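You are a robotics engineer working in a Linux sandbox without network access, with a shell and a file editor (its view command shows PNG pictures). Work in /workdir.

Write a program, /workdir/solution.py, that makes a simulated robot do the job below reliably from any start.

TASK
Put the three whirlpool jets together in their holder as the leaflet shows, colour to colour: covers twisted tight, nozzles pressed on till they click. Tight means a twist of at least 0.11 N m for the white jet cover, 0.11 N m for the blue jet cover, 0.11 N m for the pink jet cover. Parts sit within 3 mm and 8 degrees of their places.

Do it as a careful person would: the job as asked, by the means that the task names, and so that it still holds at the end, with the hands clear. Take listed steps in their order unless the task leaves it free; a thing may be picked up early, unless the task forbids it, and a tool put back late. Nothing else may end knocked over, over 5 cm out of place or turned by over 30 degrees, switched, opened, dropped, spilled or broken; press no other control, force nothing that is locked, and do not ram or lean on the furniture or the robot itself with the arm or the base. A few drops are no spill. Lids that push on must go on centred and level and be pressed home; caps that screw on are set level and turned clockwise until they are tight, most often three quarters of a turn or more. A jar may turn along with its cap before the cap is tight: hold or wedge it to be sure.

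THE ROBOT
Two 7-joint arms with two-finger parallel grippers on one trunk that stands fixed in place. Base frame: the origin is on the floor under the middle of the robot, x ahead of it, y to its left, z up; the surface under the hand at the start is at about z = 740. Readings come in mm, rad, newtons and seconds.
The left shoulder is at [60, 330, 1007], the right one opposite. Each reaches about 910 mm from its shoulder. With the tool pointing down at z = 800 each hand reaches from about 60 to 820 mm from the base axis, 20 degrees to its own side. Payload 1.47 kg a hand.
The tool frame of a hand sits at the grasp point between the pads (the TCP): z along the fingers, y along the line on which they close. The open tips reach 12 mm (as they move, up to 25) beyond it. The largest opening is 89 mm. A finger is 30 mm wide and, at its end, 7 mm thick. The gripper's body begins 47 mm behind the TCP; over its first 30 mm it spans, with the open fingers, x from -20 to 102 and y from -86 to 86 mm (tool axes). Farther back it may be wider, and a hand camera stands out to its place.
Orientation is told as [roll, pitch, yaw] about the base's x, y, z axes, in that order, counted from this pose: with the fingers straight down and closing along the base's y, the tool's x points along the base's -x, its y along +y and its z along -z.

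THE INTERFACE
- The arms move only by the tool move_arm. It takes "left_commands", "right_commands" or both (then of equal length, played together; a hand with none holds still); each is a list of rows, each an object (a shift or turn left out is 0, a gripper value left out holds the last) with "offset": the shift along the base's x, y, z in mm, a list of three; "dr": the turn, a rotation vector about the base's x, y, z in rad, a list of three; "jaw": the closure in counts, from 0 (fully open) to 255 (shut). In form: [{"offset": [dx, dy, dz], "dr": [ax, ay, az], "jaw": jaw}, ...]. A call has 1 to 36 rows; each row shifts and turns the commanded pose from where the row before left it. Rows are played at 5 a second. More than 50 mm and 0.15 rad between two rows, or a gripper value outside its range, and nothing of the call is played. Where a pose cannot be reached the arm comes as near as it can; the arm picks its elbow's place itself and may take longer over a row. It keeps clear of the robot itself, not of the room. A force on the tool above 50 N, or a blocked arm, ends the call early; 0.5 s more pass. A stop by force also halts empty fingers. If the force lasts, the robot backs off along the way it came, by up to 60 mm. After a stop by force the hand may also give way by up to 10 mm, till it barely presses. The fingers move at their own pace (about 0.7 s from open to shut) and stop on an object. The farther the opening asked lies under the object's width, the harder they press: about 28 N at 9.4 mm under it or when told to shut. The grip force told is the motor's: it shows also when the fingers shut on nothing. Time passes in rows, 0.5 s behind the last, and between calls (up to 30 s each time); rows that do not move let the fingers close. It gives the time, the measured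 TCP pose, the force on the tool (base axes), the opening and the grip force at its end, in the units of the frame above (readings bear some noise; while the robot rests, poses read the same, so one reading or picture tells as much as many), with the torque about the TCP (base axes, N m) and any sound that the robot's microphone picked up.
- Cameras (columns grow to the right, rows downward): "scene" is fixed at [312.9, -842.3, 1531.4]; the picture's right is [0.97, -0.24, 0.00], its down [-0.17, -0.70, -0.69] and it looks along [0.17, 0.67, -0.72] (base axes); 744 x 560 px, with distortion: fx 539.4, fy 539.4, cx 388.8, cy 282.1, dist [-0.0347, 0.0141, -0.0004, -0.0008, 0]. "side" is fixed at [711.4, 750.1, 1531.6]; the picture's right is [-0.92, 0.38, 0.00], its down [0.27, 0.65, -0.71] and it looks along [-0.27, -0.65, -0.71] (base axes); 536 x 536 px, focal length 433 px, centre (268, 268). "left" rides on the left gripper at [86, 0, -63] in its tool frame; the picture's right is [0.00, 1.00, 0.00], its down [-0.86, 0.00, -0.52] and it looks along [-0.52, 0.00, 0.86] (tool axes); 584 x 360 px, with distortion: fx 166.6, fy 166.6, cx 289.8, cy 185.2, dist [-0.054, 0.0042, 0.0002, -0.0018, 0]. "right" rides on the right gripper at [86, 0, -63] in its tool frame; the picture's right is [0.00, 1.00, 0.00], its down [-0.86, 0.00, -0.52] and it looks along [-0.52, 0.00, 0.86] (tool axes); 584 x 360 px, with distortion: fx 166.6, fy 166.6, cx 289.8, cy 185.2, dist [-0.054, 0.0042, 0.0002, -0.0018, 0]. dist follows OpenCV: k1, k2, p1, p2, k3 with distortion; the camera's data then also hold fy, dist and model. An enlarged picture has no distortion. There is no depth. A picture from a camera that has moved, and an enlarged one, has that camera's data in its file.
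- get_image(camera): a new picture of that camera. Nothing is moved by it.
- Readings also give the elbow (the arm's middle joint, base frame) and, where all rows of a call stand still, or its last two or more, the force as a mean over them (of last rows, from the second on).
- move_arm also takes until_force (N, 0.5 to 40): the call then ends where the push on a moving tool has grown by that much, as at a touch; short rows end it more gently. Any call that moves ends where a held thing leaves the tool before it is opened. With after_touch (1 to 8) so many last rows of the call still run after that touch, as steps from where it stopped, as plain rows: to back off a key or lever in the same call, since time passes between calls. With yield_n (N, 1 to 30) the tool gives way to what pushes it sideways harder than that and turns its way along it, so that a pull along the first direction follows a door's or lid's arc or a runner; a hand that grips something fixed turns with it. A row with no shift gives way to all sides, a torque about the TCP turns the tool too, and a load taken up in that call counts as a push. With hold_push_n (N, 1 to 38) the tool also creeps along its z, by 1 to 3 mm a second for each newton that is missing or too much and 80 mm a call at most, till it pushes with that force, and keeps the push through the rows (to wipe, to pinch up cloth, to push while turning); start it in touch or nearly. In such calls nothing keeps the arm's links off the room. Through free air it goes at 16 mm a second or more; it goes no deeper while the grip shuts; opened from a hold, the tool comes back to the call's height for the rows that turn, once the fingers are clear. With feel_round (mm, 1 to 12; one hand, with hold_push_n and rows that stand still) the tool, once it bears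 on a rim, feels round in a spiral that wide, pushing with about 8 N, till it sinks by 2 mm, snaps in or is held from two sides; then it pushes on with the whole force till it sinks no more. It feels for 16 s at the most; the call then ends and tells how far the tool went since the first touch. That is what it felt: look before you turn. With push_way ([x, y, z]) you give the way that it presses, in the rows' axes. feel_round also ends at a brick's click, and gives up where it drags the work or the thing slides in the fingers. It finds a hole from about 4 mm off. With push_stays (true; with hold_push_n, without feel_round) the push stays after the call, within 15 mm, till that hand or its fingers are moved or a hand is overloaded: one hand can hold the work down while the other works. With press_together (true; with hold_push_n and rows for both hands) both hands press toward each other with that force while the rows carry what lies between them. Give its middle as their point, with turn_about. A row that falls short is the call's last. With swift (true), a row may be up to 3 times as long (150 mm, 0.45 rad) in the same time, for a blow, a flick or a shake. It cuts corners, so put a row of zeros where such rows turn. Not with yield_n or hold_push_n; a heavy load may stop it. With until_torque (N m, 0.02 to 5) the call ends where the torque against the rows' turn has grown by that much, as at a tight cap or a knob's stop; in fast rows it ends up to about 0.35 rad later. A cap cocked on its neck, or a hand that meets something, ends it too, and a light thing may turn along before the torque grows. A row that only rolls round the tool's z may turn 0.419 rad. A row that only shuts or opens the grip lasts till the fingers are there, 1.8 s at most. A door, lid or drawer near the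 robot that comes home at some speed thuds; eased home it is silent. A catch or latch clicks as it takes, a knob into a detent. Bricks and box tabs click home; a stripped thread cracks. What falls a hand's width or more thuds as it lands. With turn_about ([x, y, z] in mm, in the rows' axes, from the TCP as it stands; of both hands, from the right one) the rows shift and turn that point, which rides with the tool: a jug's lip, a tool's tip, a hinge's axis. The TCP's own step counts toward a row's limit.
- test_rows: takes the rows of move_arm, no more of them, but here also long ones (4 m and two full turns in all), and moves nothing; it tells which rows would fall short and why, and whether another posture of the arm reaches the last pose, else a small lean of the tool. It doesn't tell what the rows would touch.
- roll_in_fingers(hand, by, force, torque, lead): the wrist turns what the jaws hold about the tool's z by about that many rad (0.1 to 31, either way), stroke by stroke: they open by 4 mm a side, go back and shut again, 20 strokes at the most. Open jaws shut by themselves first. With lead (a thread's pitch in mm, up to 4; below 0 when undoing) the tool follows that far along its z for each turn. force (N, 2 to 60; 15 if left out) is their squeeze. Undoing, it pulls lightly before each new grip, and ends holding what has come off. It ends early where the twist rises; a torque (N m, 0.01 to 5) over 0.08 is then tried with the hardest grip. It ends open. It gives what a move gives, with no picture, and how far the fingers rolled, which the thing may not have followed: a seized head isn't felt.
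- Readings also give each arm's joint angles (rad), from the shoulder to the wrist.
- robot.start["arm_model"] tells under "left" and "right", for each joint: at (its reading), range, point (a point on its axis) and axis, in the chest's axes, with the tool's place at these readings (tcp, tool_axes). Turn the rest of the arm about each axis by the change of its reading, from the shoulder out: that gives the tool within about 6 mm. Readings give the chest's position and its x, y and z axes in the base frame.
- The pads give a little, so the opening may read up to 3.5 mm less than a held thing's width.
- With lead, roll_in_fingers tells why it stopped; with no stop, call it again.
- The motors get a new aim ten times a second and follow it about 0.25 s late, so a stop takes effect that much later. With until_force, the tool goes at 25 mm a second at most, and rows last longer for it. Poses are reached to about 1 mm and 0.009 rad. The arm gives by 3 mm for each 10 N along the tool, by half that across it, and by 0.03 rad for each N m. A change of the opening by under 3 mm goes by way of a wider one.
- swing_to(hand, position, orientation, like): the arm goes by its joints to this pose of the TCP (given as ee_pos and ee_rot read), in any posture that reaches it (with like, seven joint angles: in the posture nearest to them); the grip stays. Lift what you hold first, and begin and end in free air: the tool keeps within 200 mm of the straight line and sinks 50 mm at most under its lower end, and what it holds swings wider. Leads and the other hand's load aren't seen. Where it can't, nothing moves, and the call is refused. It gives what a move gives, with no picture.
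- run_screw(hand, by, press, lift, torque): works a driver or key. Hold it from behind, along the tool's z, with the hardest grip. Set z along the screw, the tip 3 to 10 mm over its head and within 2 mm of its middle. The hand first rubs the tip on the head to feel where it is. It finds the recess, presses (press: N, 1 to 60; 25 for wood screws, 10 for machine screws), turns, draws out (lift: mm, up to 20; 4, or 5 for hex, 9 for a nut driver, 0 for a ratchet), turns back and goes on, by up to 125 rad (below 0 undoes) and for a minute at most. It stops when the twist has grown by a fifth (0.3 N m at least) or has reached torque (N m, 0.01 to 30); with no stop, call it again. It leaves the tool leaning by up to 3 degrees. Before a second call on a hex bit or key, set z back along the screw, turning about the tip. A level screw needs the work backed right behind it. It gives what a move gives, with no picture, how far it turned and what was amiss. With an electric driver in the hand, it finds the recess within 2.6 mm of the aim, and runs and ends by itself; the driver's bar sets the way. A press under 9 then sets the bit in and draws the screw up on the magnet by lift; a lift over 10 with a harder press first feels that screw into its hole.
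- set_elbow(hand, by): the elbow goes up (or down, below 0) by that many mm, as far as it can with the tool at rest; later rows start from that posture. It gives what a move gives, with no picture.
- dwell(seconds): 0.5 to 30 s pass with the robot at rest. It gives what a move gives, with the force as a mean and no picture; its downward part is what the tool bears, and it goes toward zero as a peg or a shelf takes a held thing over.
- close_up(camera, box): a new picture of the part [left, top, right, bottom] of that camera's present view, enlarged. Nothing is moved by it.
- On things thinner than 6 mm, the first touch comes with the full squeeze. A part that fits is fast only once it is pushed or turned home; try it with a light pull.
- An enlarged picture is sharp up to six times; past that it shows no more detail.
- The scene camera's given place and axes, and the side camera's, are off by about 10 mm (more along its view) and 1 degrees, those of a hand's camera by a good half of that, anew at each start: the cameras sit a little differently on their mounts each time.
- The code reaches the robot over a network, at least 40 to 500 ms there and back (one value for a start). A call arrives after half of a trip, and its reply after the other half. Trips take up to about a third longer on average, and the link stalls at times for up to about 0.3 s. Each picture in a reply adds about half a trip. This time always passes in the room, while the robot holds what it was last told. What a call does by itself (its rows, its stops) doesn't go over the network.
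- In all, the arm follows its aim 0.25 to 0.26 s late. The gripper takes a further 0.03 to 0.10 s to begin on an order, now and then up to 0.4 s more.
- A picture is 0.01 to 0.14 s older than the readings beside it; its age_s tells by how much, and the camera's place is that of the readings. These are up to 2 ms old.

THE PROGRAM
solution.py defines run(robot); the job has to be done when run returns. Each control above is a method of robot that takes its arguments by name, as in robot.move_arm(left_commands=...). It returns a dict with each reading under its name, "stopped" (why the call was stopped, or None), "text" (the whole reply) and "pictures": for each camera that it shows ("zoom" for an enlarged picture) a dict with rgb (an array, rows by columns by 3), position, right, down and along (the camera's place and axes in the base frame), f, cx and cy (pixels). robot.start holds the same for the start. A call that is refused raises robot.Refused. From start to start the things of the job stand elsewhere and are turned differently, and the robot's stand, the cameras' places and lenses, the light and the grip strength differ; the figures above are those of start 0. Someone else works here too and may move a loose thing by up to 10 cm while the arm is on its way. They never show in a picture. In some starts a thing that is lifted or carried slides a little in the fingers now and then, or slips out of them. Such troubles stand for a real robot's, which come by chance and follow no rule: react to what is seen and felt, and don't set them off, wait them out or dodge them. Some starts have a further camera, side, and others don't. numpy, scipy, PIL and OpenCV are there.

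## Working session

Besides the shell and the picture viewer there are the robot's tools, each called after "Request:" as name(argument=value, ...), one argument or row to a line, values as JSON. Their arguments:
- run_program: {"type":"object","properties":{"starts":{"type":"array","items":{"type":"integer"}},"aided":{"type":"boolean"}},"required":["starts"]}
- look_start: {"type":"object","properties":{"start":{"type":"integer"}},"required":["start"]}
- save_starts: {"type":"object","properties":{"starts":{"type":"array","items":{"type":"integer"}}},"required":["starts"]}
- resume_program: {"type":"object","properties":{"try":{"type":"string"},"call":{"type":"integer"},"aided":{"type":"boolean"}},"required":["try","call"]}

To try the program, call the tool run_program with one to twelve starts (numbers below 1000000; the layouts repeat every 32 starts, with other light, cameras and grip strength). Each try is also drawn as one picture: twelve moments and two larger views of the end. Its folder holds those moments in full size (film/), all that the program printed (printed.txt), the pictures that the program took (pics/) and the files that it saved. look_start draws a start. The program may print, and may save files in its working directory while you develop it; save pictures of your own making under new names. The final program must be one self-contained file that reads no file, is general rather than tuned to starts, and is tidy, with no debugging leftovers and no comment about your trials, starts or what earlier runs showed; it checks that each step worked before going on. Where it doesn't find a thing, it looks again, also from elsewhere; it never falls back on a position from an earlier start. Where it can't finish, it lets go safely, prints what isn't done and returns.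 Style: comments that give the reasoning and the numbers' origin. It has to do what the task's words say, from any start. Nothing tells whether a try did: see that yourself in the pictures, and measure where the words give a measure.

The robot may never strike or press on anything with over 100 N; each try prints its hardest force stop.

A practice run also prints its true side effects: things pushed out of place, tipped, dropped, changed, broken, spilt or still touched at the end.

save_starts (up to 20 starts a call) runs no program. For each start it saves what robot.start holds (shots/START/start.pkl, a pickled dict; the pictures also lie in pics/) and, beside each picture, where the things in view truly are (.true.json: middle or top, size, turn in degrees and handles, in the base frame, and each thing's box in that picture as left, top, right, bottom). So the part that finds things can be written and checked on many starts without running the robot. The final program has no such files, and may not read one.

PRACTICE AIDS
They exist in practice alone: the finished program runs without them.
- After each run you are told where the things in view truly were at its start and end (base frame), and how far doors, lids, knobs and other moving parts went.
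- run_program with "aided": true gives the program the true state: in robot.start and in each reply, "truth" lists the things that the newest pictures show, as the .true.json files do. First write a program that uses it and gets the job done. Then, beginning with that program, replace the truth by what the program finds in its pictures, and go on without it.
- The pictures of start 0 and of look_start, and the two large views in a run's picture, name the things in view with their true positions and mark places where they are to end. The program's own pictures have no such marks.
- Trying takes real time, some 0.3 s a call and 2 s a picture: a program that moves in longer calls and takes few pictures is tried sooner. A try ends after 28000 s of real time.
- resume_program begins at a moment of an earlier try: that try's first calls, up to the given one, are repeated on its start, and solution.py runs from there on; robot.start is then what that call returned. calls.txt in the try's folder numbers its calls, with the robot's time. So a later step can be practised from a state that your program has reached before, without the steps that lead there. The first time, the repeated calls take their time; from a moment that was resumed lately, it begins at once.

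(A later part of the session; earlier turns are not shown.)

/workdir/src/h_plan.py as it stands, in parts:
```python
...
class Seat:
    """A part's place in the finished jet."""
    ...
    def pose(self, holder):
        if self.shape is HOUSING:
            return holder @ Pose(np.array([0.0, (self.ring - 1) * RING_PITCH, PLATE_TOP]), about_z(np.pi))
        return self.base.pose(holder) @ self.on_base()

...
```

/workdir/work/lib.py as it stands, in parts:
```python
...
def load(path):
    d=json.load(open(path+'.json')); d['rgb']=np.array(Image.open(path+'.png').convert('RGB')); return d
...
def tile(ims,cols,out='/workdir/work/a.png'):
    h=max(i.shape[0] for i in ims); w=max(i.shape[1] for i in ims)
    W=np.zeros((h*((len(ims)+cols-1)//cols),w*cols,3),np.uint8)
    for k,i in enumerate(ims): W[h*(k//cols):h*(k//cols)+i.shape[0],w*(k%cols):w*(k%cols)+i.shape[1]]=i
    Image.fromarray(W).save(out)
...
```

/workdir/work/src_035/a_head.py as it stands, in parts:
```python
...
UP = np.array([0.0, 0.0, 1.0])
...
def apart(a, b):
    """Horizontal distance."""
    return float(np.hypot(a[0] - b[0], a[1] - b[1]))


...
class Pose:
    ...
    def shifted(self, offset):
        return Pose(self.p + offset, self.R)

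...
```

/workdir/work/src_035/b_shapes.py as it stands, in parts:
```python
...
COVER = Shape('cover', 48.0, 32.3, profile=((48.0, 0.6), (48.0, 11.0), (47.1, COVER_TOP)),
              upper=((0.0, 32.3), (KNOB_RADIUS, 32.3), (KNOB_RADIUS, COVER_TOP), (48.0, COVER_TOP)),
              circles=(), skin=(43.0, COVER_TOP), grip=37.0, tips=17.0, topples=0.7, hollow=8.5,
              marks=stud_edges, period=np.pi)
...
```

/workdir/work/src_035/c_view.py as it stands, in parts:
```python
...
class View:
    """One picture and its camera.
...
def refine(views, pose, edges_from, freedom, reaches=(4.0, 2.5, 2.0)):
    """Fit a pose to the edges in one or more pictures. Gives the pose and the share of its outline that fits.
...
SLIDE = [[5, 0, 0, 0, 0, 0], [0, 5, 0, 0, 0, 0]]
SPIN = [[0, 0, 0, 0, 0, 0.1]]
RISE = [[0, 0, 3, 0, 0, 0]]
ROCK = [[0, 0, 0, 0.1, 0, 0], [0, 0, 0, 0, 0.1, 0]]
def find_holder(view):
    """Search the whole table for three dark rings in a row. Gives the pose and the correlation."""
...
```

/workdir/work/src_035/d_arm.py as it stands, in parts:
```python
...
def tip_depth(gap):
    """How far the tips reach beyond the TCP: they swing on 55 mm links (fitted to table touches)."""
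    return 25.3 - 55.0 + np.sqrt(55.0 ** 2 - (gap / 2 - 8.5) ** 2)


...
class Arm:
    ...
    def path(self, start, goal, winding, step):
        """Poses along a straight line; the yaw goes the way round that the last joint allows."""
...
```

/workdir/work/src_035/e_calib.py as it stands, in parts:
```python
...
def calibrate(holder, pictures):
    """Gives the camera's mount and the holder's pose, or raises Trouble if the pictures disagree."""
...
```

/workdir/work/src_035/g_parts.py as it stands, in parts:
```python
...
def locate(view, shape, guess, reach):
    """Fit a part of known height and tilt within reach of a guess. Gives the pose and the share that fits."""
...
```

Request:
run_program(
  starts=[16,17,18,19,20,21,22,23,24,25],
)

```text
start 16: the program ran to its end; ended at 1165 s after 726 calls; force stops 0; side effects: none; picture: runs/035_start16/film.png
truly, at the start (base frame, mm): white jet housing middle [353.0, 348.0, 756.0], turned -89.0 degrees; ceramic bush middle [734.0, -258.0, 744.0], turned 143.0 degrees; impeller middle [377.0, -26.0, 752.0], turned -113.0 degrees; blue jet housing middle [533.0, 225.0, 756.0], turned 162.0 degrees; ceramic bush middle [573.0, -346.0, 744.0], turned -135.0 degrees; impeller middle [787.0, 263.0, 752.0], turned 49.0 degrees; pink jet housing middle [726.0, 387.0, 756.0], turned -157.0 degrees; ceramic bush middle [410.0, 119.0, 744.0], turned -35.0 degrees; impeller middle [664.0, 235.0, 752.0], turned 65.0 degrees; white jet cover middle [722.0, -364.0, 756.0], turned -170.0 degrees; white nozzle middle [532.0, -307.0, 749.0], turned 4.0 degrees; white nozzle middle [648.0, -44.0, 749.0], turned -163.0 degrees; blue jet cover middle [437.0, -493.0, 756.0], turned 95.0 degrees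; blue nozzle middle [693.0, 15.0, 749.0], turned -164.0 degrees; blue nozzle middle [657.0, 107.0, 749.0], turned -64.0 degrees; pink jet cover middle [370.0, -175.0, 756.0], turned 157.0 degrees
truly, at the end (base frame, mm): white jet housing middle [546.0, 75.0, 764.0], turned -89.0 degrees; ceramic bush middle [550.0, -51.0, 756.0], turned 163.0 degrees; impeller middle [551.0, 75.0, 772.0], turned -173.0 degrees; blue jet housing middle [546.0, -51.0, 764.0], turned -90.0 degrees; ceramic bush middle [550.0, -176.0, 756.0], turned -116.0 degrees; impeller middle [550.0, -51.0, 772.0], turned 68.0 degrees; pink jet housing middle [546.0, -176.0, 764.0], turned -90.0 degrees; ceramic bush middle [551.0, 75.0, 756.0], turned -33.0 degrees; impeller middle [550.0, -176.0, 772.0], turned 5.0 degrees; white jet cover middle [551.0, 75.0, 784.0], turned 91.0 degrees; white nozzle middle [551.0, 41.0, 789.0], turned -102.0 degrees; white nozzle middle [550.0, 109.0, 789.0], turned 19.0 degrees; blue jet cover middle [550.0, -51.0, 784.0], turned 91.0 degrees; blue nozzle middle [551.0, -85.0, 789.0], turned -14.0 degrees; blue nozzle middle [550.0, -17.0, 789.0], turned 158.0 degrees; pink jet cover middle [550.0, -176.0, 784.0], turned 89.0 degrees
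167 s: the left hand did not get through: stopped in row 5 (left hand): the held thing left the tool; the commanded pose is now the measured one.
All three jets are put together.

start 17: the program ran to its end; ended at 1895 s after 1188 calls; force stops 0; side effects: none; picture: runs/035_start17/film.png
truly, at the start (base frame, mm): white jet housing middle [410.0, 513.0, 756.0], turned 101.0 degrees; ceramic bush middle [372.0, 9.0, 744.0], turned 118.0 degrees; impeller middle [714.0, 177.0, 752.0], turned 115.0 degrees; blue jet housing middle [332.0, 293.0, 756.0], turned 2.0 degrees; ceramic bush middle [533.0, -216.0, 744.0], turned -126.0 degrees; impeller middle [433.0, -22.0, 752.0], turned -85.0 degrees; pink jet housing middle [550.0, 430.0, 756.0], turned 178.0 degrees; ceramic bush middle [658.0, 405.0, 744.0], turned -103.0 degrees; impeller middle [660.0, 325.0, 752.0], turned 8.0 degrees; white jet cover middle [676.0, -278.0, 756.0], turned 72.0 degrees; white nozzle middle [694.0, 90.0, 749.0], turned 41.0 degrees; white nozzle middle [682.0, -123.0, 749.0], turned 88.0 degrees; blue jet cover middle [642.0, -438.0, 756.0], turned 111.0 degrees; blue nozzle middle [688.0, -8.0, 749.0], turned -151.0 degrees; blue nozzle middle [682.0, -70.0, 749.0], turned 132.0 degrees; pink jet cover middle [413.0, -197.0, 756.0], turned -18.0 degrees
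truly, at the end (base frame, mm): white jet housing middle [546.0, 175.0, 764.0], turned -90.0 degrees; ceramic bush middle [551.0, 175.0, 756.0], turned 152.0 degrees; impeller middle [551.0, 50.0, 772.0], turned 95.0 degrees; blue jet housing middle [546.0, 50.0, 764.0], turned -90.0 degrees; ceramic bush middle [547.0, -235.0, 748.0], turned -125.0 degrees; impeller middle [547.0, -235.0, 764.0], turned -41.0 degrees; pink jet housing middle [542.0, -234.0, 756.0], turned -107.0 degrees; ceramic bush middle [551.0, 50.0, 756.0], turned -133.0 degrees; impeller middle [551.0, 175.0, 772.0], turned -13.0 degrees; white jet cover middle [551.0, 175.0, 784.0], turned 90.0 degrees; white nozzle middle [694.0, 90.0, 749.0], turned 41.0 degrees; white nozzle middle [682.0, -123.0, 749.0], turned 88.0 degrees; blue jet cover middle [642.0, -438.0, 756.0], turned 111.0 degrees; blue nozzle middle [688.0, -8.0, 749.0], turned -151.0 degrees; blue nozzle middle [682.0, -70.0, 749.0], turned 132.0 degrees; pink jet cover middle [547.0, -235.0, 779.0], turned -105.0 degrees
224 s: the housing has shifted in the fingers.
478 s: the bush is not seen where it was.
770 s: the cover stopped 8 mm over its seat.
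785 s: the cover is not seen where it was.
Not done: no cover was found that a hand can take. Not in place: cover of jet 1, cover of jet 2, nozzle of jet 3, nozzle of jet 3, nozzle of jet 1, nozzle of jet 1, nozzle of jet 2, nozzle of jet 2.

start 18: the program ran to its end; ended at 1089 s after 691 calls; force stops 0; side effects: none; picture: runs/035_start18/film.png
truly, at the start (base frame, mm): white jet housing middle [548.0, 442.0, 756.0], turned 84.0 degrees; ceramic bush middle [702.0, -17.0, 744.0], turned 109.0 degrees; impeller middle [432.0, 174.0, 752.0], turned -13.0 degrees; blue jet housing middle [550.0, 295.0, 756.0], turned -110.0 degrees; ceramic bush middle [664.0, -45.0, 744.0], turned 90.0 degrees; impeller middle [698.0, 48.0, 752.0], turned 58.0 degrees; pink jet housing middle [664.0, 413.0, 756.0], turned -90.0 degrees; ceramic bush middle [798.0, 297.0, 744.0], turned -84.0 degrees; impeller middle [724.0, 194.0, 752.0], turned 89.0 degrees; white jet cover middle [582.0, -292.0, 756.0], turned 122.0 degrees; white nozzle middle [446.0, 110.0, 749.0], turned -85.0 degrees; white nozzle middle [687.0, -206.0, 749.0], turned -76.0 degrees; blue jet cover middle [597.0, -463.0, 756.0], turned -9.0 degrees; blue nozzle middle [732.0, -213.0, 749.0], turned 164.0 degrees; blue nozzle middle [715.0, -72.0, 749.0], turned -60.0 degrees; pink jet cover middle [403.0, -227.0, 756.0], turned 117.0 degrees
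truly, at the end (base frame, mm): white jet housing middle [546.0, 125.0, 764.0], turned -90.0 degrees; ceramic bush middle [551.0, -125.0, 756.0], turned 110.0 degrees; impeller middle [550.0, 125.0, 772.0], turned -12.0 degrees; blue jet housing middle [546.0, -1.0, 764.0], turned -91.0 degrees; ceramic bush middle [550.0, 125.0, 756.0], turned 34.0 degrees; impeller middle [550.0, -1.0, 772.0], turned 58.0 degrees; pink jet housing middle [546.0, -125.0, 764.0], turned -90.0 degrees; ceramic bush middle [551.0, -1.0, 756.0], turned -84.0 degrees; impeller middle [550.0, -125.0, 772.0], turned 104.0 degrees; white jet cover middle [550.0, 125.0, 784.0], turned -89.0 degrees; white nozzle middle [550.0, 159.0, 789.0], turned -155.0 degrees; white nozzle middle [551.0, 91.0, 789.0], turned 45.0 degrees; blue jet cover middle [550.0, -1.0, 784.0], turned -91.0 degrees; blue nozzle middle [551.0, 33.0, 789.0], turned -31.0 degrees; blue nozzle middle [550.0, -35.0, 789.0], turned -150.0 degrees; pink jet cover middle [550.0, -125.0, 784.0], turned 91.0 degrees
507 s: the impeller is not seen where it was.
All three jets are put together.

start 19: the program ran to its end; ended at 1134 s after 699 calls; force stops 0; side effects: none; picture: runs/035_start19/film.png
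truly, at the start (base frame, mm): white jet housing middle [342.0, 436.0, 756.0], turned 114.0 degrees; ceramic bush middle [341.0, 7.0, 744.0], turned 70.0 degrees; impeller middle [409.0, -6.0, 752.0], turned 104.0 degrees; blue jet housing middle [367.0, 213.0, 756.0], turned -131.0 degrees; ceramic bush middle [687.0, 14.0, 744.0], turned -51.0 degrees; impeller middle [727.0, 193.0, 752.0], turned 113.0 degrees; pink jet housing middle [556.0, 371.0, 756.0], turned -148.0 degrees; ceramic bush middle [751.0, -59.0, 744.0], turned 85.0 degrees; impeller middle [671.0, -96.0, 752.0], turned 3.0 degrees; white jet cover middle [642.0, -278.0, 756.0], turned -26.0 degrees; white nozzle middle [764.0, -325.0, 749.0], turned 67.0 degrees; white nozzle middle [691.0, -166.0, 749.0], turned 17.0 degrees; blue jet cover middle [427.0, -423.0, 756.0], turned 2.0 degrees; blue nozzle middle [661.0, 244.0, 749.0], turned -78.0 degrees; blue nozzle middle [521.0, -282.0, 749.0], turned -59.0 degrees; pink jet cover middle [425.0, -273.0, 756.0], turned 161.0 degrees
truly, at the end (base frame, mm): white jet housing middle [546.0, 125.0, 764.0], turned -89.0 degrees; ceramic bush middle [551.0, 125.0, 756.0], turned 70.0 degrees; impeller middle [550.0, 125.0, 772.0], turned 121.0 degrees; blue jet housing middle [546.0, 0.0, 764.0], turned -90.0 degrees; ceramic bush middle [551.0, -125.0, 756.0], turned 30.0 degrees; impeller middle [551.0, 0.0, 772.0], turned 93.0 degrees; pink jet housing middle [546.0, -125.0, 764.0], turned -90.0 degrees; ceramic bush middle [551.0, 0.0, 756.0], turned -174.0 degrees; impeller middle [551.0, -125.0, 772.0], turned 8.0 degrees; white jet cover middle [551.0, 125.0, 784.0], turned 91.0 degrees; white nozzle middle [551.0, 91.0, 789.0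], turned -158.0 degrees; white nozzle middle [550.0, 159.0, 789.0], turned -42.0 degrees; blue jet cover middle [550.0, 0.0, 784.0], turned 90.0 degrees; blue nozzle middle [550.0, -34.0, 789.0], turned -17.0 degrees; blue nozzle middle [551.0, 34.0, 789.0], turned 107.0 degrees; pink jet cover middle [551.0, -125.0, 784.0], turned 91.0 degrees
164 s: the left hand did not get through: stopped in row 7 (left hand): the held thing left the tool; the commanded pose is now the measured one.
313 s: the bush is not seen where it was.
All three jets are put together.

start 20: the program ran to its end; ended at 1129 s after 662 calls; force stops 0; side effects: none; picture: runs/035_start20/film.png
truly, at the start (base frame, mm): white jet housing middle [350.0, 507.0, 756.0], turned 92.0 degrees; ceramic bush middle [419.0, 126.0, 744.0], turned -70.0 degrees; impeller middle [654.0, 281.0, 752.0], turned 172.0 degrees; blue jet housing middle [345.0, 261.0, 756.0], turned 102.0 degrees; ceramic bush middle [649.0, -46.0, 744.0], turned 169.0 degrees; impeller middle [696.0, 102.0, 752.0], turned -86.0 degrees; pink jet housing middle [641.0, 404.0, 756.0], turned 143.0 degrees; ceramic bush middle [667.0, 166.0, 744.0], turned 126.0 degrees; impeller middle [427.0, 389.0, 752.0], turned -2.0 degrees; white jet cover middle [711.0, -192.0, 756.0], turned 21.0 degrees; white nozzle middle [621.0, -471.0, 749.0], turned -21.0 degrees; white nozzle middle [731.0, -3.0, 749.0], turned 87.0 degrees; blue jet cover middle [489.0, -447.0, 756.0], turned 2.0 degrees; blue nozzle middle [369.0, -74.0, 749.0], turned -161.0 degrees; blue nozzle middle [691.0, -96.0, 749.0], turned 99.0 degrees; pink jet cover middle [404.0, -200.0, 756.0], turned 100.0 degrees
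truly, at the end (base frame, mm): white jet housing middle [546.0, 174.0, 764.0], turned -90.0 degrees; ceramic bush middle [551.0, 50.0, 756.0], turned -91.0 degrees; impeller middle [551.0, 174.0, 772.0], turned 153.0 degrees; blue jet housing middle [546.0, 50.0, 764.0], turned -90.0 degrees; ceramic bush middle [551.0, -75.0, 756.0], turned 169.0 degrees; impeller middle [551.0, 50.0, 772.0], turned -106.0 degrees; pink jet housing middle [546.0, -75.0, 764.0], turned -90.0 degrees; ceramic bush middle [551.0, 174.0, 756.0], turned 126.0 degrees; impeller middle [550.0, -75.0, 772.0], turned -1.0 degrees; white jet cover middle [551.0, 174.0, 784.0], turned 91.0 degrees; white nozzle middle [550.0, 208.0, 789.0], turned -64.0 degrees; white nozzle middle [551.0, 140.0, 789.0], turned -93.0 degrees; blue jet cover middle [551.0, 50.0, 784.0], turned -90.0 degrees; blue nozzle middle [551.0, 84.0, 789.0], turned -12.0 degrees; blue nozzle middle [550.0, 16.0, 789.0], turned -50.0 degrees; pink jet cover middle [550.0, -75.0, 784.0], turned -90.0 degrees
All three jets are put together.

start 21: the program ran to its end; ended at 1278 s after 791 calls; force stops 0; side effects: none; picture: runs/035_start21/film.png
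truly, at the start (base frame, mm): white jet housing middle [538.0, 411.0, 756.0], turned -127.0 degrees; ceramic bush middle [770.0, 194.0, 744.0], turned 48.0 degrees; impeller middle [727.0, 57.0, 752.0], turned 163.0 degrees; blue jet housing middle [304.0, 175.0, 756.0], turned -53.0 degrees; ceramic bush middle [665.0, 19.0, 744.0], turned 124.0 degrees; impeller middle [383.0, 10.0, 752.0], turned -137.0 degrees; pink jet housing middle [705.0, 454.0, 756.0], turned 12.0 degrees; ceramic bush middle [740.0, 136.0, 744.0], turned 64.0 degrees; impeller middle [778.0, 342.0, 752.0], turned 154.0 degrees; white jet cover middle [732.0, -336.0, 756.0], turned 8.0 degrees; white nozzle middle [720.0, -246.0, 749.0], turned -174.0 degrees; white nozzle middle [715.0, -107.0, 749.0], turned 121.0 degrees; blue jet cover middle [366.0, -294.0, 756.0], turned -141.0 degrees; blue nozzle middle [651.0, 118.0, 749.0], turned 28.0 degrees; blue nozzle middle [683.0, -160.0, 749.0], turned -57.0 degrees; pink jet cover middle [517.0, -264.0, 756.0], turned -18.0 degrees
truly, at the end (base frame, mm): white jet housing middle [546.0, 175.0, 764.0], turned -90.0 degrees; ceramic bush middle [551.0, 50.0, 756.0], turned 24.0 degrees; impeller middle [551.0, -75.0, 772.0], turned -179.0 degrees; blue jet housing middle [546.0, 50.0, 764.0], turned -90.0 degrees; ceramic bush middle [550.0, 175.0, 756.0], turned 125.0 degrees; impeller middle [551.0, 175.0, 772.0], turned -96.0 degrees; pink jet housing middle [546.0, -75.0, 764.0], turned -90.0 degrees; ceramic bush middle [551.0, -75.0, 756.0], turned 83.0 degrees; impeller middle [551.0, 49.0, 772.0], turned 112.0 degrees; white jet cover middle [550.0, 175.0, 784.0], turned 90.0 degrees; white nozzle middle [550.0, 209.0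, 789.0], turned 140.0 degrees; white nozzle middle [550.0, 141.0, 789.0], turned -135.0 degrees; blue jet cover middle [551.0, 50.0, 784.0], turned -89.0 degrees; blue nozzle middle [551.0, 16.0, 789.0], turned 88.0 degrees; blue nozzle middle [550.0, 84.0, 789.0], turned 108.0 degrees; pink jet cover middle [551.0, -75.0, 784.0], turned 90.0 degrees
188 s: the housing has shifted in the fingers.
217 s: the left hand did not get through: stopped in row 11 (left hand): the held thing left the tool; the commanded pose is now the measured one.
880 s: the cover has shifted in the fingers.
All three jets are put together.

start 22: the program ran to its end; ended at 1086 s after 679 calls; force stops 0; side effects: none; picture: runs/035_start22/film.png
truly, at the start (base frame, mm): white jet housing middle [457.0, 331.0, 756.0], turned -93.0 degrees; ceramic bush middle [645.0, -56.0, 744.0], turned -22.0 degrees; impeller middle [676.0, 456.0, 752.0], turned 76.0 degrees; blue jet housing middle [415.0, -92.0, 756.0], turned 58.0 degrees; ceramic bush middle [563.0, -312.0, 744.0], turned -139.0 degrees; impeller middle [670.0, -214.0, 752.0], turned -158.0 degrees; pink jet housing middle [685.0, 299.0, 756.0], turned 101.0 degrees; ceramic bush middle [425.0, 126.0, 744.0], turned 27.0 degrees; impeller middle [653.0, 181.0, 752.0], turned 74.0 degrees; white jet cover middle [735.0, -401.0, 756.0], turned 152.0 degrees; white nozzle middle [540.0, -462.0, 749.0], turned -114.0 degrees; white nozzle middle [406.0, -206.0, 749.0], turned -17.0 degrees; blue jet cover middle [383.0, -520.0, 756.0], turned 45.0 degrees; blue nozzle middle [449.0, -228.0, 749.0], turned 19.0 degrees; blue nozzle middle [745.0, -132.0, 749.0], turned 91.0 degrees; pink jet cover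 middle [459.0, -342.0, 756.0], turned 24.0 degrees
truly, at the end (base frame, mm): white jet housing middle [546.0, 75.0, 764.0], turned -89.0 degrees; ceramic bush middle [551.0, -50.0, 756.0], turned 0.0 degrees; impeller middle [551.0, -50.0, 772.0], turned 59.0 degrees; blue jet housing middle [546.0, -50.0, 764.0], turned -89.0 degrees; ceramic bush middle [550.0, -176.0, 756.0], turned -122.0 degrees; impeller middle [550.0, -176.0, 772.0], turned 175.0 degrees; pink jet housing middle [546.0, -176.0, 764.0], turned -90.0 degrees; impeller middle [550.0, 75.0, 772.0], turned 55.0 degrees; white jet cover middle [551.0, 75.0, 784.0], turned 91.0 degrees; white nozzle middle [551.0, 41.0, 791.0], turned 137.0 degrees; white nozzle middle [550.0, 109.0, 789.0], turned 135.0 degrees; blue jet cover middle [551.0, -50.0, 784.0], turned 91.0 degrees; blue nozzle middle [550.0, -16.0, 789.0], turned -69.0 degrees; blue nozzle middle [551.0, -84.0, 789.0], turned -59.0 degrees; pink jet cover middle [550.0, -176.0, 784.0], turned -90.0 degrees; pink nozzle middle [550.0, -142.0, 789.0], turned 51.0 degrees
414 s: the impeller is not seen where it was.
570 s: the cover has shifted in the fingers.
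610 s: the cover has shifted in the fingers.
688 s: the cover has shifted in the fingers.
All three jets are put together.

start 23: the program ran to its end; ended at 1171 s after 675 calls; force stops 0; side effects: none; picture: runs/035_start23/film.png
truly, at the start (base frame, mm): white jet housing middle [499.0, 486.0, 756.0], turned 99.0 degrees; ceramic bush middle [638.0, 10.0, 744.0], turned -50.0 degrees; impeller middle [384.0, 122.0, 752.0], turned 78.0 degrees; blue jet housing middle [401.0, 295.0, 756.0], turned 11.0 degrees; ceramic bush middle [596.0, -173.0, 744.0], turned -169.0 degrees; impeller middle [689.0, 281.0, 752.0], turned 117.0 degrees; pink jet housing middle [662.0, 396.0, 756.0], turned 119.0 degrees; ceramic bush middle [759.0, 205.0, 744.0], turned -88.0 degrees; impeller middle [806.0, 375.0, 752.0], turned -82.0 degrees; white jet cover middle [643.0, -247.0, 756.0], turned -180.0 degrees; white nozzle middle [655.0, 172.0, 749.0], turned -73.0 degrees; white nozzle middle [683.0, -69.0, 749.0], turned -41.0 degrees; blue jet cover middle [582.0, -438.0, 756.0], turned -6.0 degrees; blue nozzle middle [683.0, -15.0, 749.0], turned -39.0 degrees; blue nozzle middle [721.0, -365.0, 749.0], turned -43.0 degrees; pink jet cover middle [459.0, -235.0, 756.0], turned -100.0 degrees
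truly, at the end (base frame, mm): white jet housing middle [546.0, 174.0, 764.0], turned -90.0 degrees; ceramic bush middle [550.0, 174.0, 756.0], turned -31.0 degrees; impeller middle [551.0, 174.0, 772.0], turned 99.0 degrees; blue jet housing middle [546.0, 50.0, 764.0], turned -89.0 degrees; ceramic bush middle [550.0, -76.0, 756.0], turned -150.0 degrees; impeller middle [550.0, -76.0, 772.0], turned 119.0 degrees; pink jet housing middle [546.0, -76.0, 764.0], turned -90.0 degrees; ceramic bush middle [550.0, 50.0, 756.0], turned -108.0 degrees; impeller middle [551.0, 50.0, 772.0], turned -122.0 degrees; white jet cover middle [550.0, 174.0, 784.0], turned -91.0 degrees; white nozzle middle [551.0, 208.0, 789.0], turned 169.0 degrees; white nozzle middle [550.0, 140.0, 789.0], turned 79.0 degrees; blue jet cover middle [550.0, 50.0, 784.0], turned -90.0 degrees; blue nozzle middle [551.0, 16.0, 789.0], turned 171.0 degrees; blue nozzle middle [550.0, 84.0, 789.0], turned -87.0 degrees; pink jet cover middle [550.0, -76.0, 784.0], turned 91.0 degrees
779 s: the nozzle is not seen where it was.
All three jets are put together.

start 24: the program ran to its end; ended at 1271 s after 771 calls; force stops 0; side effects: none; picture: runs/035_start24/film.png
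truly, at the start (base frame, mm): white jet housing middle [466.0, 525.0, 756.0], turned -35.0 degrees; ceramic bush middle [394.0, 188.0, 744.0], turned 28.0 degrees; impeller middle [307.0, 174.0, 752.0], turned 157.0 degrees; blue jet housing middle [464.0, 374.0, 756.0], turned 5.0 degrees; ceramic bush middle [663.0, -10.0, 744.0], turned 70.0 degrees; impeller middle [622.0, 339.0, 752.0], turned -14.0 degrees; pink jet housing middle [630.0, 491.0, 756.0], turned 158.0 degrees; ceramic bush middle [657.0, 398.0, 744.0], turned -169.0 degrees; impeller middle [825.0, 348.0, 752.0], turned 74.0 degrees; white jet cover middle [764.0, -361.0, 756.0], turned -43.0 degrees; white nozzle middle [351.0, 8.0, 749.0], turned 112.0 degrees; white nozzle middle [682.0, -138.0, 749.0], turned 133.0 degrees; blue jet cover middle [403.0, -380.0, 756.0], turned -5.0 degrees; blue nozzle middle [624.0, -306.0, 749.0], turned -60.0 degrees; blue nozzle middle [742.0, 124.0, 749.0], turned -26.0 degrees; pink jet cover middle [463.0, -229.0, 756.0], turned -47.0 degrees
truly, at the end (base frame, mm): white jet housing middle [546.0, 174.0, 764.0], turned -90.0 degrees; ceramic bush middle [550.0, 174.0, 756.0], turned 29.0 degrees; impeller middle [550.0, -76.0, 772.0], turned -162.0 degrees; blue jet housing middle [546.0, 49.0, 764.0], turned -90.0 degrees; ceramic bush middle [551.0, 49.0, 756.0], turned 69.0 degrees; impeller middle [550.0, 174.0, 772.0], turned -33.0 degrees; pink jet housing middle [546.0, -76.0, 764.0], turned -90.0 degrees; ceramic bush middle [550.0, -75.0, 756.0], turned 172.0 degrees; impeller middle [551.0, 50.0, 772.0], turned 75.0 degrees; white jet cover middle [550.0, 174.0, 784.0], turned 92.0 degrees; white nozzle middle [549.0, 208.0, 789.0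], turned 22.0 degrees; white nozzle middle [551.0, 140.0, 789.0], turned -123.0 degrees; blue jet cover middle [551.0, 49.0, 784.0], turned -86.0 degrees; blue nozzle middle [548.0, 83.0, 789.0], turned -104.0 degrees; blue nozzle middle [553.0, 15.0, 789.0], turned 106.0 degrees; pink jet cover middle [550.0, -76.0, 784.0], turned 91.0 degrees
246 s: the housing has shifted in the fingers.
649 s: the cover is not seen where it was.
1116 s: the left hand did not get through: stopped in row 33 (left hand): the held thing left the tool; the commanded pose is now the measured one.
All three jets are put together.

start 25: the program ran to its end; ended at 1176 s after 704 calls; force stops 0; side effects: none; picture: runs/035_start25/film.png
truly, at the start (base frame, mm): white jet housing middle [533.0, 422.0, 756.0], turned -109.0 degrees; ceramic bush middle [669.0, 144.0, 744.0], turned -176.0 degrees; impeller middle [704.0, 57.0, 752.0], turned 122.0 degrees; blue jet housing middle [316.0, 194.0, 756.0], turned -84.0 degrees; ceramic bush middle [440.0, 5.0, 744.0], turned 27.0 degrees; impeller middle [378.0, -7.0, 752.0], turned 166.0 degrees; pink jet housing middle [759.0, 340.0, 756.0], turned -5.0 degrees; ceramic bush middle [535.0, 332.0, 744.0], turned 2.0 degrees; impeller middle [748.0, -156.0, 752.0], turned 159.0 degrees; white jet cover middle [733.0, -305.0, 756.0], turned 152.0 degrees; white nozzle middle [552.0, -255.0, 749.0], turned -143.0 degrees; white nozzle middle [644.0, -117.0, 749.0], turned -172.0 degrees; blue jet cover middle [578.0, -380.0, 756.0], turned -128.0 degrees; blue nozzle middle [679.0, 187.0, 749.0], turned -1.0 degrees; blue nozzle middle [678.0, -25.0, 749.0], turned 117.0 degrees; pink jet cover middle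 [398.0, -199.0, 756.0], turned -90.0 degrees
truly, at the end (base frame, mm): white jet housing middle [546.0, 125.0, 764.0], turned -89.0 degrees; ceramic bush middle [551.0, 125.0, 756.0], turned -180.0 degrees; impeller middle [550.0, -126.0, 772.0], turned -175.0 degrees; blue jet housing middle [546.0, -1.0, 764.0], turned -90.0 degrees; ceramic bush middle [550.0, -126.0, 756.0], turned 5.0 degrees; impeller middle [551.0, 125.0, 772.0], turned -154.0 degrees; pink jet housing middle [546.0, -126.0, 764.0], turned -90.0 degrees; ceramic bush middle [551.0, 0.0, 756.0], turned -37.0 degrees; impeller middle [551.0, -1.0, 772.0], turned 177.0 degrees; white jet cover middle [551.0, 125.0, 784.0], turned -90.0 degrees; white nozzle middle [551.0, 91.0, 789.0], turned -22.0 degrees; white nozzle middle [550.0, 159.0, 789.0], turned 114.0 degrees; blue jet cover middle [550.0, -1.0, 784.0], turned -91.0 degrees; blue nozzle middle [550.0, -35.0, 789.0], turned 59.0 degrees; blue nozzle middle [551.0, 33.0, 789.0], turned -77.0 degrees; pink jet cover middle [550.0, -126.0, 784.0], turned -90.0 degrees
177 s: the housing has shifted in the fingers.
271 s: the left hand did not get through: stopped in row 5 (left hand): the held thing left the tool; the commanded pose is now the measured one.
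All three jets are put together.
```

```bash
cd /workdir; awk '$2>715 && $2<800' runs/035_start17/calls.txt | awk '{printf "%s:%s:%s  ",$1,$2,$4}'; echo; echo;  awk '$2>680 && $2<900' runs/035_start22/calls.txt | awk '{printf "%s:%s:%s  ",$1,$2,substr($4,1,5)}'; echo; ls runs/035_start17/pics | head -20 | tr '\n' ' '; cat work/t32.py
```

```text
455:715.5:move_arm  456:716.6:move_arm  457:718.5:move_arm  458:720.0:move_arm  459:723.0:move_arm  460:725.7:move_arm  461:726.9:dwell  462:727.1:close_up  463:728.8:move_arm  464:730.5:move_arm  465:731.8:move_arm  466:734.0:move_arm  467:735.2:move_arm  468:736.8:move_arm  469:738.5:move_arm  470:741.6:move_arm  471:742.8:dwell  472:743.0:close_up  473:746.1:move_arm  474:746.4:close_up  475:749.2:move_arm  476:750.5:move_arm  477:752.3:move_arm  478:770.1:move_arm  479:771.0:move_arm  480:772.6:move_arm  481:775.2:move_arm  482:778.4:move_arm  483:779.7:move_arm  484:780.8:move_arm  485:782.7:move_arm  486:784.0:move_arm  487:785.2:dwell  488:785.5:close_up  489:788.9:move_arm  490:789.2:get_image  491:790.6:dwell  492:790.8:close_up  493:792.6:move_arm  494:793.8:dwell  495:794.0:close_up  496:795.9:move_arm  497:797.1:dwell  498:797.3:close_up  499:799.2:move_arm  

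445:680.5:move_  446:683.3:move_  447:684.4:dwell  448:684.5:close  449:687.5:move_  450:687.6:close  451:688.6:move_  452:690.3:move_  453:692.7:move_  454:695.5:move_  455:700.1:move_  456:701.1:move_  457:702.9:move_  458:704.2:move_  459:705.3:dwell  460:705.4:close  461:706.6:move_  462:708.2:move_  463:710.2:move_  464:711.8:move_  465:713.2:move_  466:714.8:move_  467:716.6:move_  468:717.8:dwell  469:717.9:close  470:720.9:move_  471:721.0:close  472:723.9:move_  473:726.8:move_  474:731.0:move_  475:739.0:move_  476:740.0:move_  477:741.9:move_  478:743.3:move_  479:744.4:move_  480:746.2:swing  481:749.2:move_  482:750.4:dwell  483:750.5:close  484:751.7:move_  485:753.3:move_  486:755.3:move_  487:756.5:move_  488:758.0:move_  489:760.0:move_  490:766.8:move_  491:768.1:dwell  492:768.2:close  493:771.8:move_  494:771.9:close  495:774.8:move_  496:776.0:move_  497:777.2:move_  498:778.4:move_  499:781.1:move_  500:785.4:move_  501:793.4:move_  502:794.4:move_  503:796.2:move_  504:797.6:move_  505:798.9:move_  506:800.4:swing  507:802.7:move_  508:803.8:dwell  509:803.9:close  510:805.4:move_  511:807.6:move_  512:809.6:move_  513:810.9:move_  514:812.3:move_  515:814.3:move_  516:819.1:move_  517:820.3:dwell  518:820.4:close  519:822.7:move_  520:822.9:close  521:825.5:move_  522:826.8:move_  523:828.0:move_  524:831.2:move_  525:832.2:move_  526:834.0:move_  527:835.5:move_  528:839.6:move_  529:840.7:dwell  530:840.8:close  531:842.5:move_  532:844.8:move_  533:846.0:move_  534:848.0:move_  535:849.0:move_  536:850.4:move_  537:852.5:move_  538:857.9:move_  539:859.0:dwell  540:859.1:close  541:861.5:move_  542:861.6:close  543:864.9:move_  544:866.1:move_  545:867.3:move_  546:870.6:move_  547:872.5:move_  548:873.5:move_  549:875.3:move_  550:876.7:move_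  551:877.9:dwell  552:878.0:close  553:881.3:move_  554:882.4:dwell  555:882.5:close  556:884.1:move_  557:886.3:move_  558:888.3:move_  559:889.5:move_  560:891.0:move_  561:893.0:move_  562:899.0:move_  
000_left.json 000_left.png 000_right.json 000_right.png 000_scene.json 000_scene.png 000_side.json 000_side.png 009_zoom.json 009_zoom.png 012_zoom.json 012_zoom.png 016_zoom.json 016_zoom.png 019_zoom.json 019_zoom.png 023_zoom.json 023_zoom.png 027_zoom.json 027_zoom.png # t32.py run call:call.. : tile pictures (rotated), small
import sys; sys.path.insert(0,'/workdir/work')
from lib import *
R=JRun(sys.argv[1]); ims=[]
for c in sys.argv[2:]:
    c=min(k for k in R.m if k>=int(c)); im=load(R.m[c])['rgb']; im=np.ascontiguousarray((255*(im/255.)**.7).astype(np.uint8)[::-1,::-1]); im=cv2.resize(im,None,fx=.75,fy=.75,interpolation=cv2.INTER_AREA)
    cv2.putText(im,str(c),(3,14),0,.5,(255,255,0),1); ims.append(im)
tile(ims,3)
```

View /workdir/runs/035_start17/film.png

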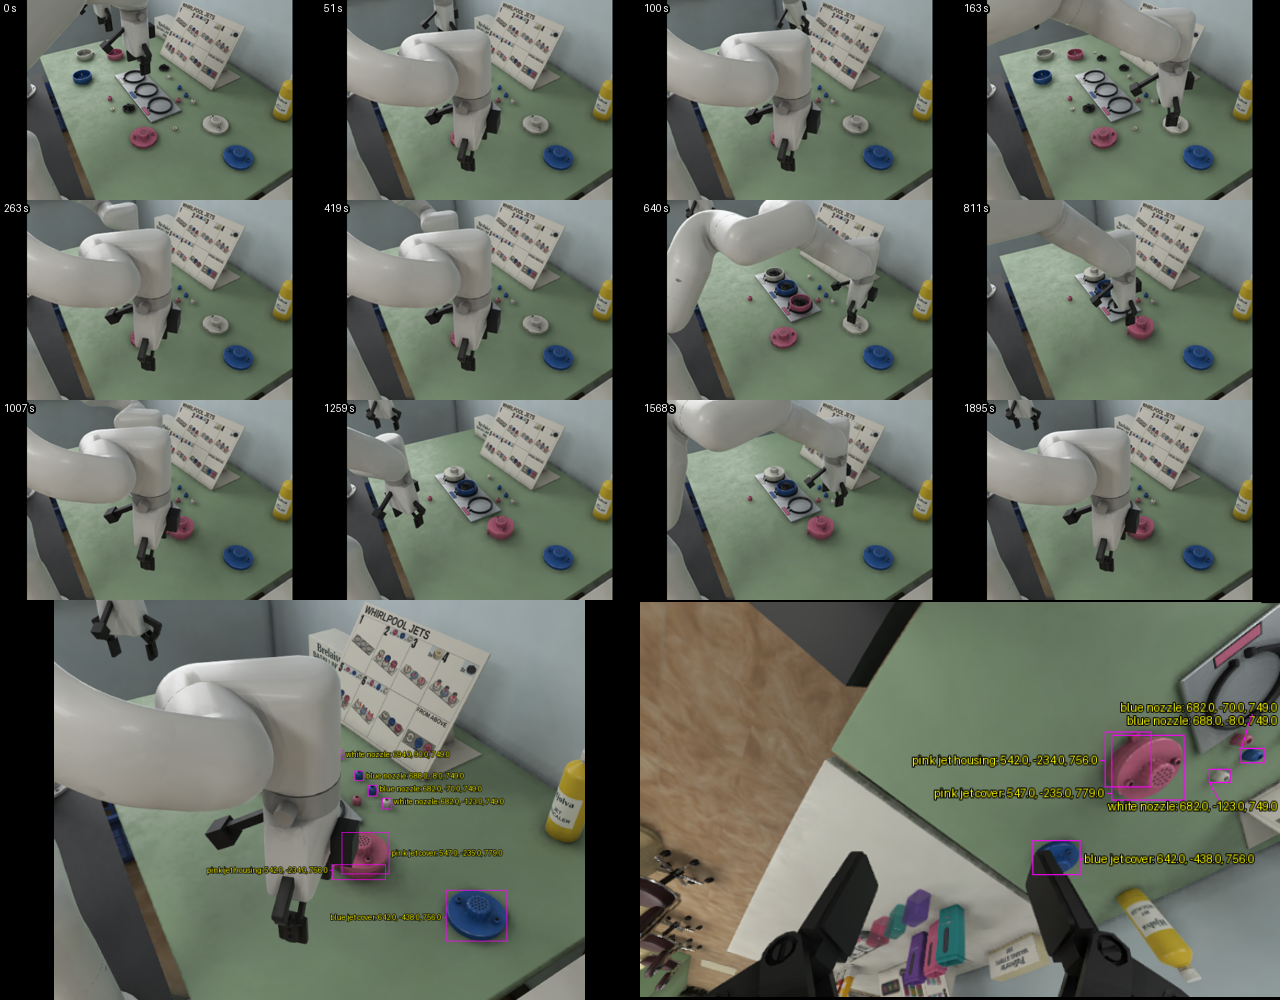

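```bash
cd /workdir/work && cat >> lib.py <<'E'
def callmap(run):
    d='/workdir/runs/'+run
    files=[f[:-4] for f in sorted(glob.glob(d+'/pics/*.png'),key=lambda f:int(os.path.basename(f).split('_')[0])) if not os.path.basename(f).startswith('000')]
    L=[l.split() for l in open(d+'/calls.txt') if l.split() and l.split()[0].isdigit()]
    calls=[(int(l[0]),float(l[1])) for l in L if l[3] in('close_up','get_image')]
    assert len(calls)==len(files),(len(calls),len(files))
    return {c:(t,f) for (c,t),f in zip(calls,files)}
E
cat > t51.py <<'E'
from lib import *
m=callmap(sys.argv[1]); ims=[]
for c in sys.argv[2:]:
    c=min(k for k in m if k>=int(c)); im=load(m[c][1])['rgb']; im=np.ascontiguousarray((255*(im/255.)**.7).astype(np.uint8)[::-1,::-1]); im=cv2.resize(im,None,fx=.75,fy=.75,interpolation=cv2.INTER_AREA)
    cv2.putText(im,'%d %.0fs'%(c,m[c][0]),(3,14),0,.5,(255,255,0),1); ims.append(im)
tile(ims,3)
E
python3 - <<'E'
from lib import *
m=callmap('035_start17')
for c,(t,f) in m.items():
    if 170<t<800:
        d=json.load(open(f+'.json')); p=np.array(d['position']); a=np.array(d['along']); q=p+a*(765-p[2])/a[2]
        if apart(q,[550,-75])<50: print(c,t,p.round(),q.round())
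E
```

```text
225 314.8 [ 489. -137.  873.] [535. -91. 765.]
231 325.4 [ 488. -136.  873.] [534. -91. 765.]
239 339.2 [ 485. -144.  887.] [547. -79. 765.]
304 448.7 [506. -70. 888.] [580. -82. 765.]
306 451.0 [462. -61. 881.] [532. -72. 765.]
316 469.6 [464. -61. 897.] [543. -75. 765.]
385 579.8 [ 492. -135.  900.] [550. -78. 765.]
394 596.4 [ 490. -135.  901.] [547. -78. 765.]
474 746.4 [572.   6. 891.] [552. -68. 765.]
```

```bash
cd /workdir/work && awk '$2>305 && $2<345' ../runs/035_start17/calls.txt | awk '{printf "%s:%s:%s  ",$1,$2,substr($4,1,5)}'; python3 t51.py 035_start17 225 231 239 304 316 383 394 472 474
```

```text
220:309.6:move_  221:310.6:move_  222:311.8:dwell  223:312.0:close  224:314.6:move_  225:314.8:close  226:317.6:move_  227:318.9:move_  228:320.3:move_  229:323.0:move_  230:325.3:move_  231:325.4:close  232:328.8:move_  233:330.1:move_  234:333.1:move_  235:334.2:move_  236:336.3:move_  237:337.8:move_  238:339.0:dwell  239:339.2:close  240:342.8:move_  241:344.0:dwell  242:344.2:close  
```

View /workdir/work/a.png

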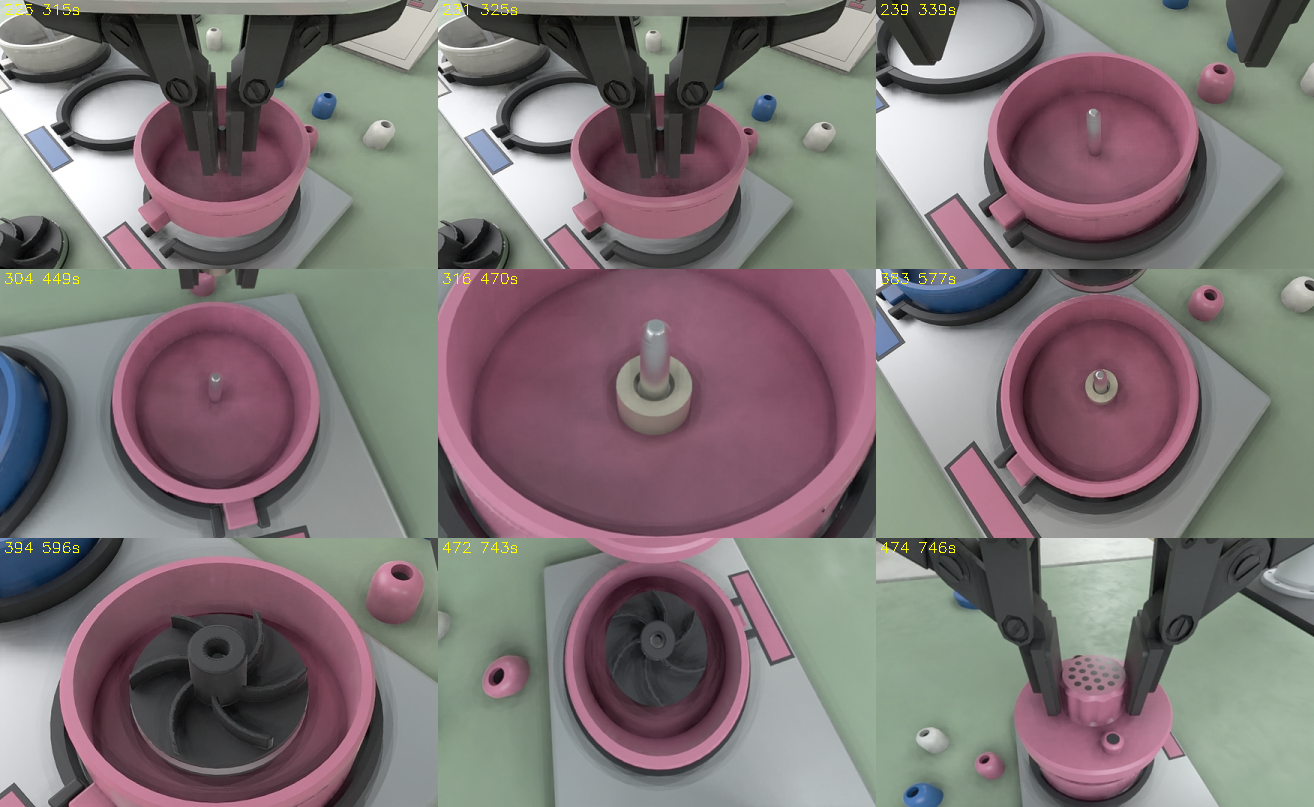

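```bash
cd /workdir/work && cat >> lib.py <<'E'
class FRun:
    """a run of the final build: tool poses and calibration are rebuilt from the pictures"""
    def __init__(s,run):
        s.dir='/workdir/runs/'+run; s.m=callmap(run); f=s.dir+'/cal.pkl'
        if os.path.exists(f): s.cal=pickle.load(open(f,'rb')); return
        h0=max((find_holder(View(load(s.dir+'/pics/000_'+h))) for h in('left','right')),key=lambda x:x[1])[0]
        cs=sorted(s.m); s.cal={}
        for h in('left','right'):
            k=[i for i,c in enumerate(cs) if s.m[c][1].endswith(h)][0]
            s.cal[h]=calibrate(h0,[View(load(s.m[c][1])) for c in cs[k-7:k]]); h0=s.cal[h][1]
        pickle.dump(s.cal,open(f,'wb'))
    def view(s,c,h): return View(load(s.m[c][1]),s.cal[h][0])
E
cat > t52.py <<'E'
from lib import *
R=FRun('035_start17'); H=R.cal['right'][1]; ims=[]
for c in (474,):
    v=R.view(c,'right'); print('cam',v.given.p,'tcp z',v.given.p[2]-63)
    seat=Seat(COVER,0).pose(H); print('seat',seat.p, 'expected underside', v.given.p[2]-63-tip_depth(37)-17)
    for dz in (12,15,18,21,24):
        p,s=locate(v,COVER,seat.shifted(dz*UP),4.); p2,s2=refine([v],p,COVER.edges,SLIDE+RISE+ROCK+SPIN,(5,3,2))
        print(dz,(p.p-seat.p).round(1),round(s,2),(p2.p-seat.p).round(1),round(p2.tilt,3),round(s2,2))
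for c in (462,472,488,492): print(c,json.load(open(R.m[c][1]+'.json'))['position'])
E
python3 t52.py | grep -v yaw; python3 t51.py 035_start22 492 494 518 520 540 542 552 555 566
```

```text
CAL [0.98, 0.99, 1.0, 0.98, 0.99, 0.98, 0.94] [-0.58, -3.12, -5.79] [-5.45, -0.45, -7.6] [550.56, 50.45, 740.2] -0.0
CAL [0.99, 0.98, 0.99, 0.97, 0.98, 0.95, 0.97] [-6.62, -5.74, 6.33] [4.51, -1.94, 6.66] [549.65, 49.01, 738.58] 0.001
cam [572.    6.  891.4] tcp z 828.4
seat [549.77818583 -75.98750319 766.67957889] expected underside 787.0167308680401
12 [ 5.   2.4 12. ] 0.3 [ 5.2  3.  11.8] 0.015 0.32
15 [ 3.9  4.4 15. ] 0.4 [ 3.7  4.9 16.2] 0.003 0.41
18 [ 0.8 -4.4 18. ] 0.39 [ 0.5 -4.  18.1] 0.063 0.53
21 [-0.1 -2.1 21. ] 0.54 [-0.4 -1.4 22.3] 0.012 0.8
24 [-0.1 -0.9 24. ] 0.51 [-0.4 -1.4 22.3] 0.013 0.8
462 [339.1, -152.5, 863.2]
472 [554.0, -66.5, 906.9]
488 [546.5, -153.3, 866.0]
492 [458.1, -225.5, 992.5]
```

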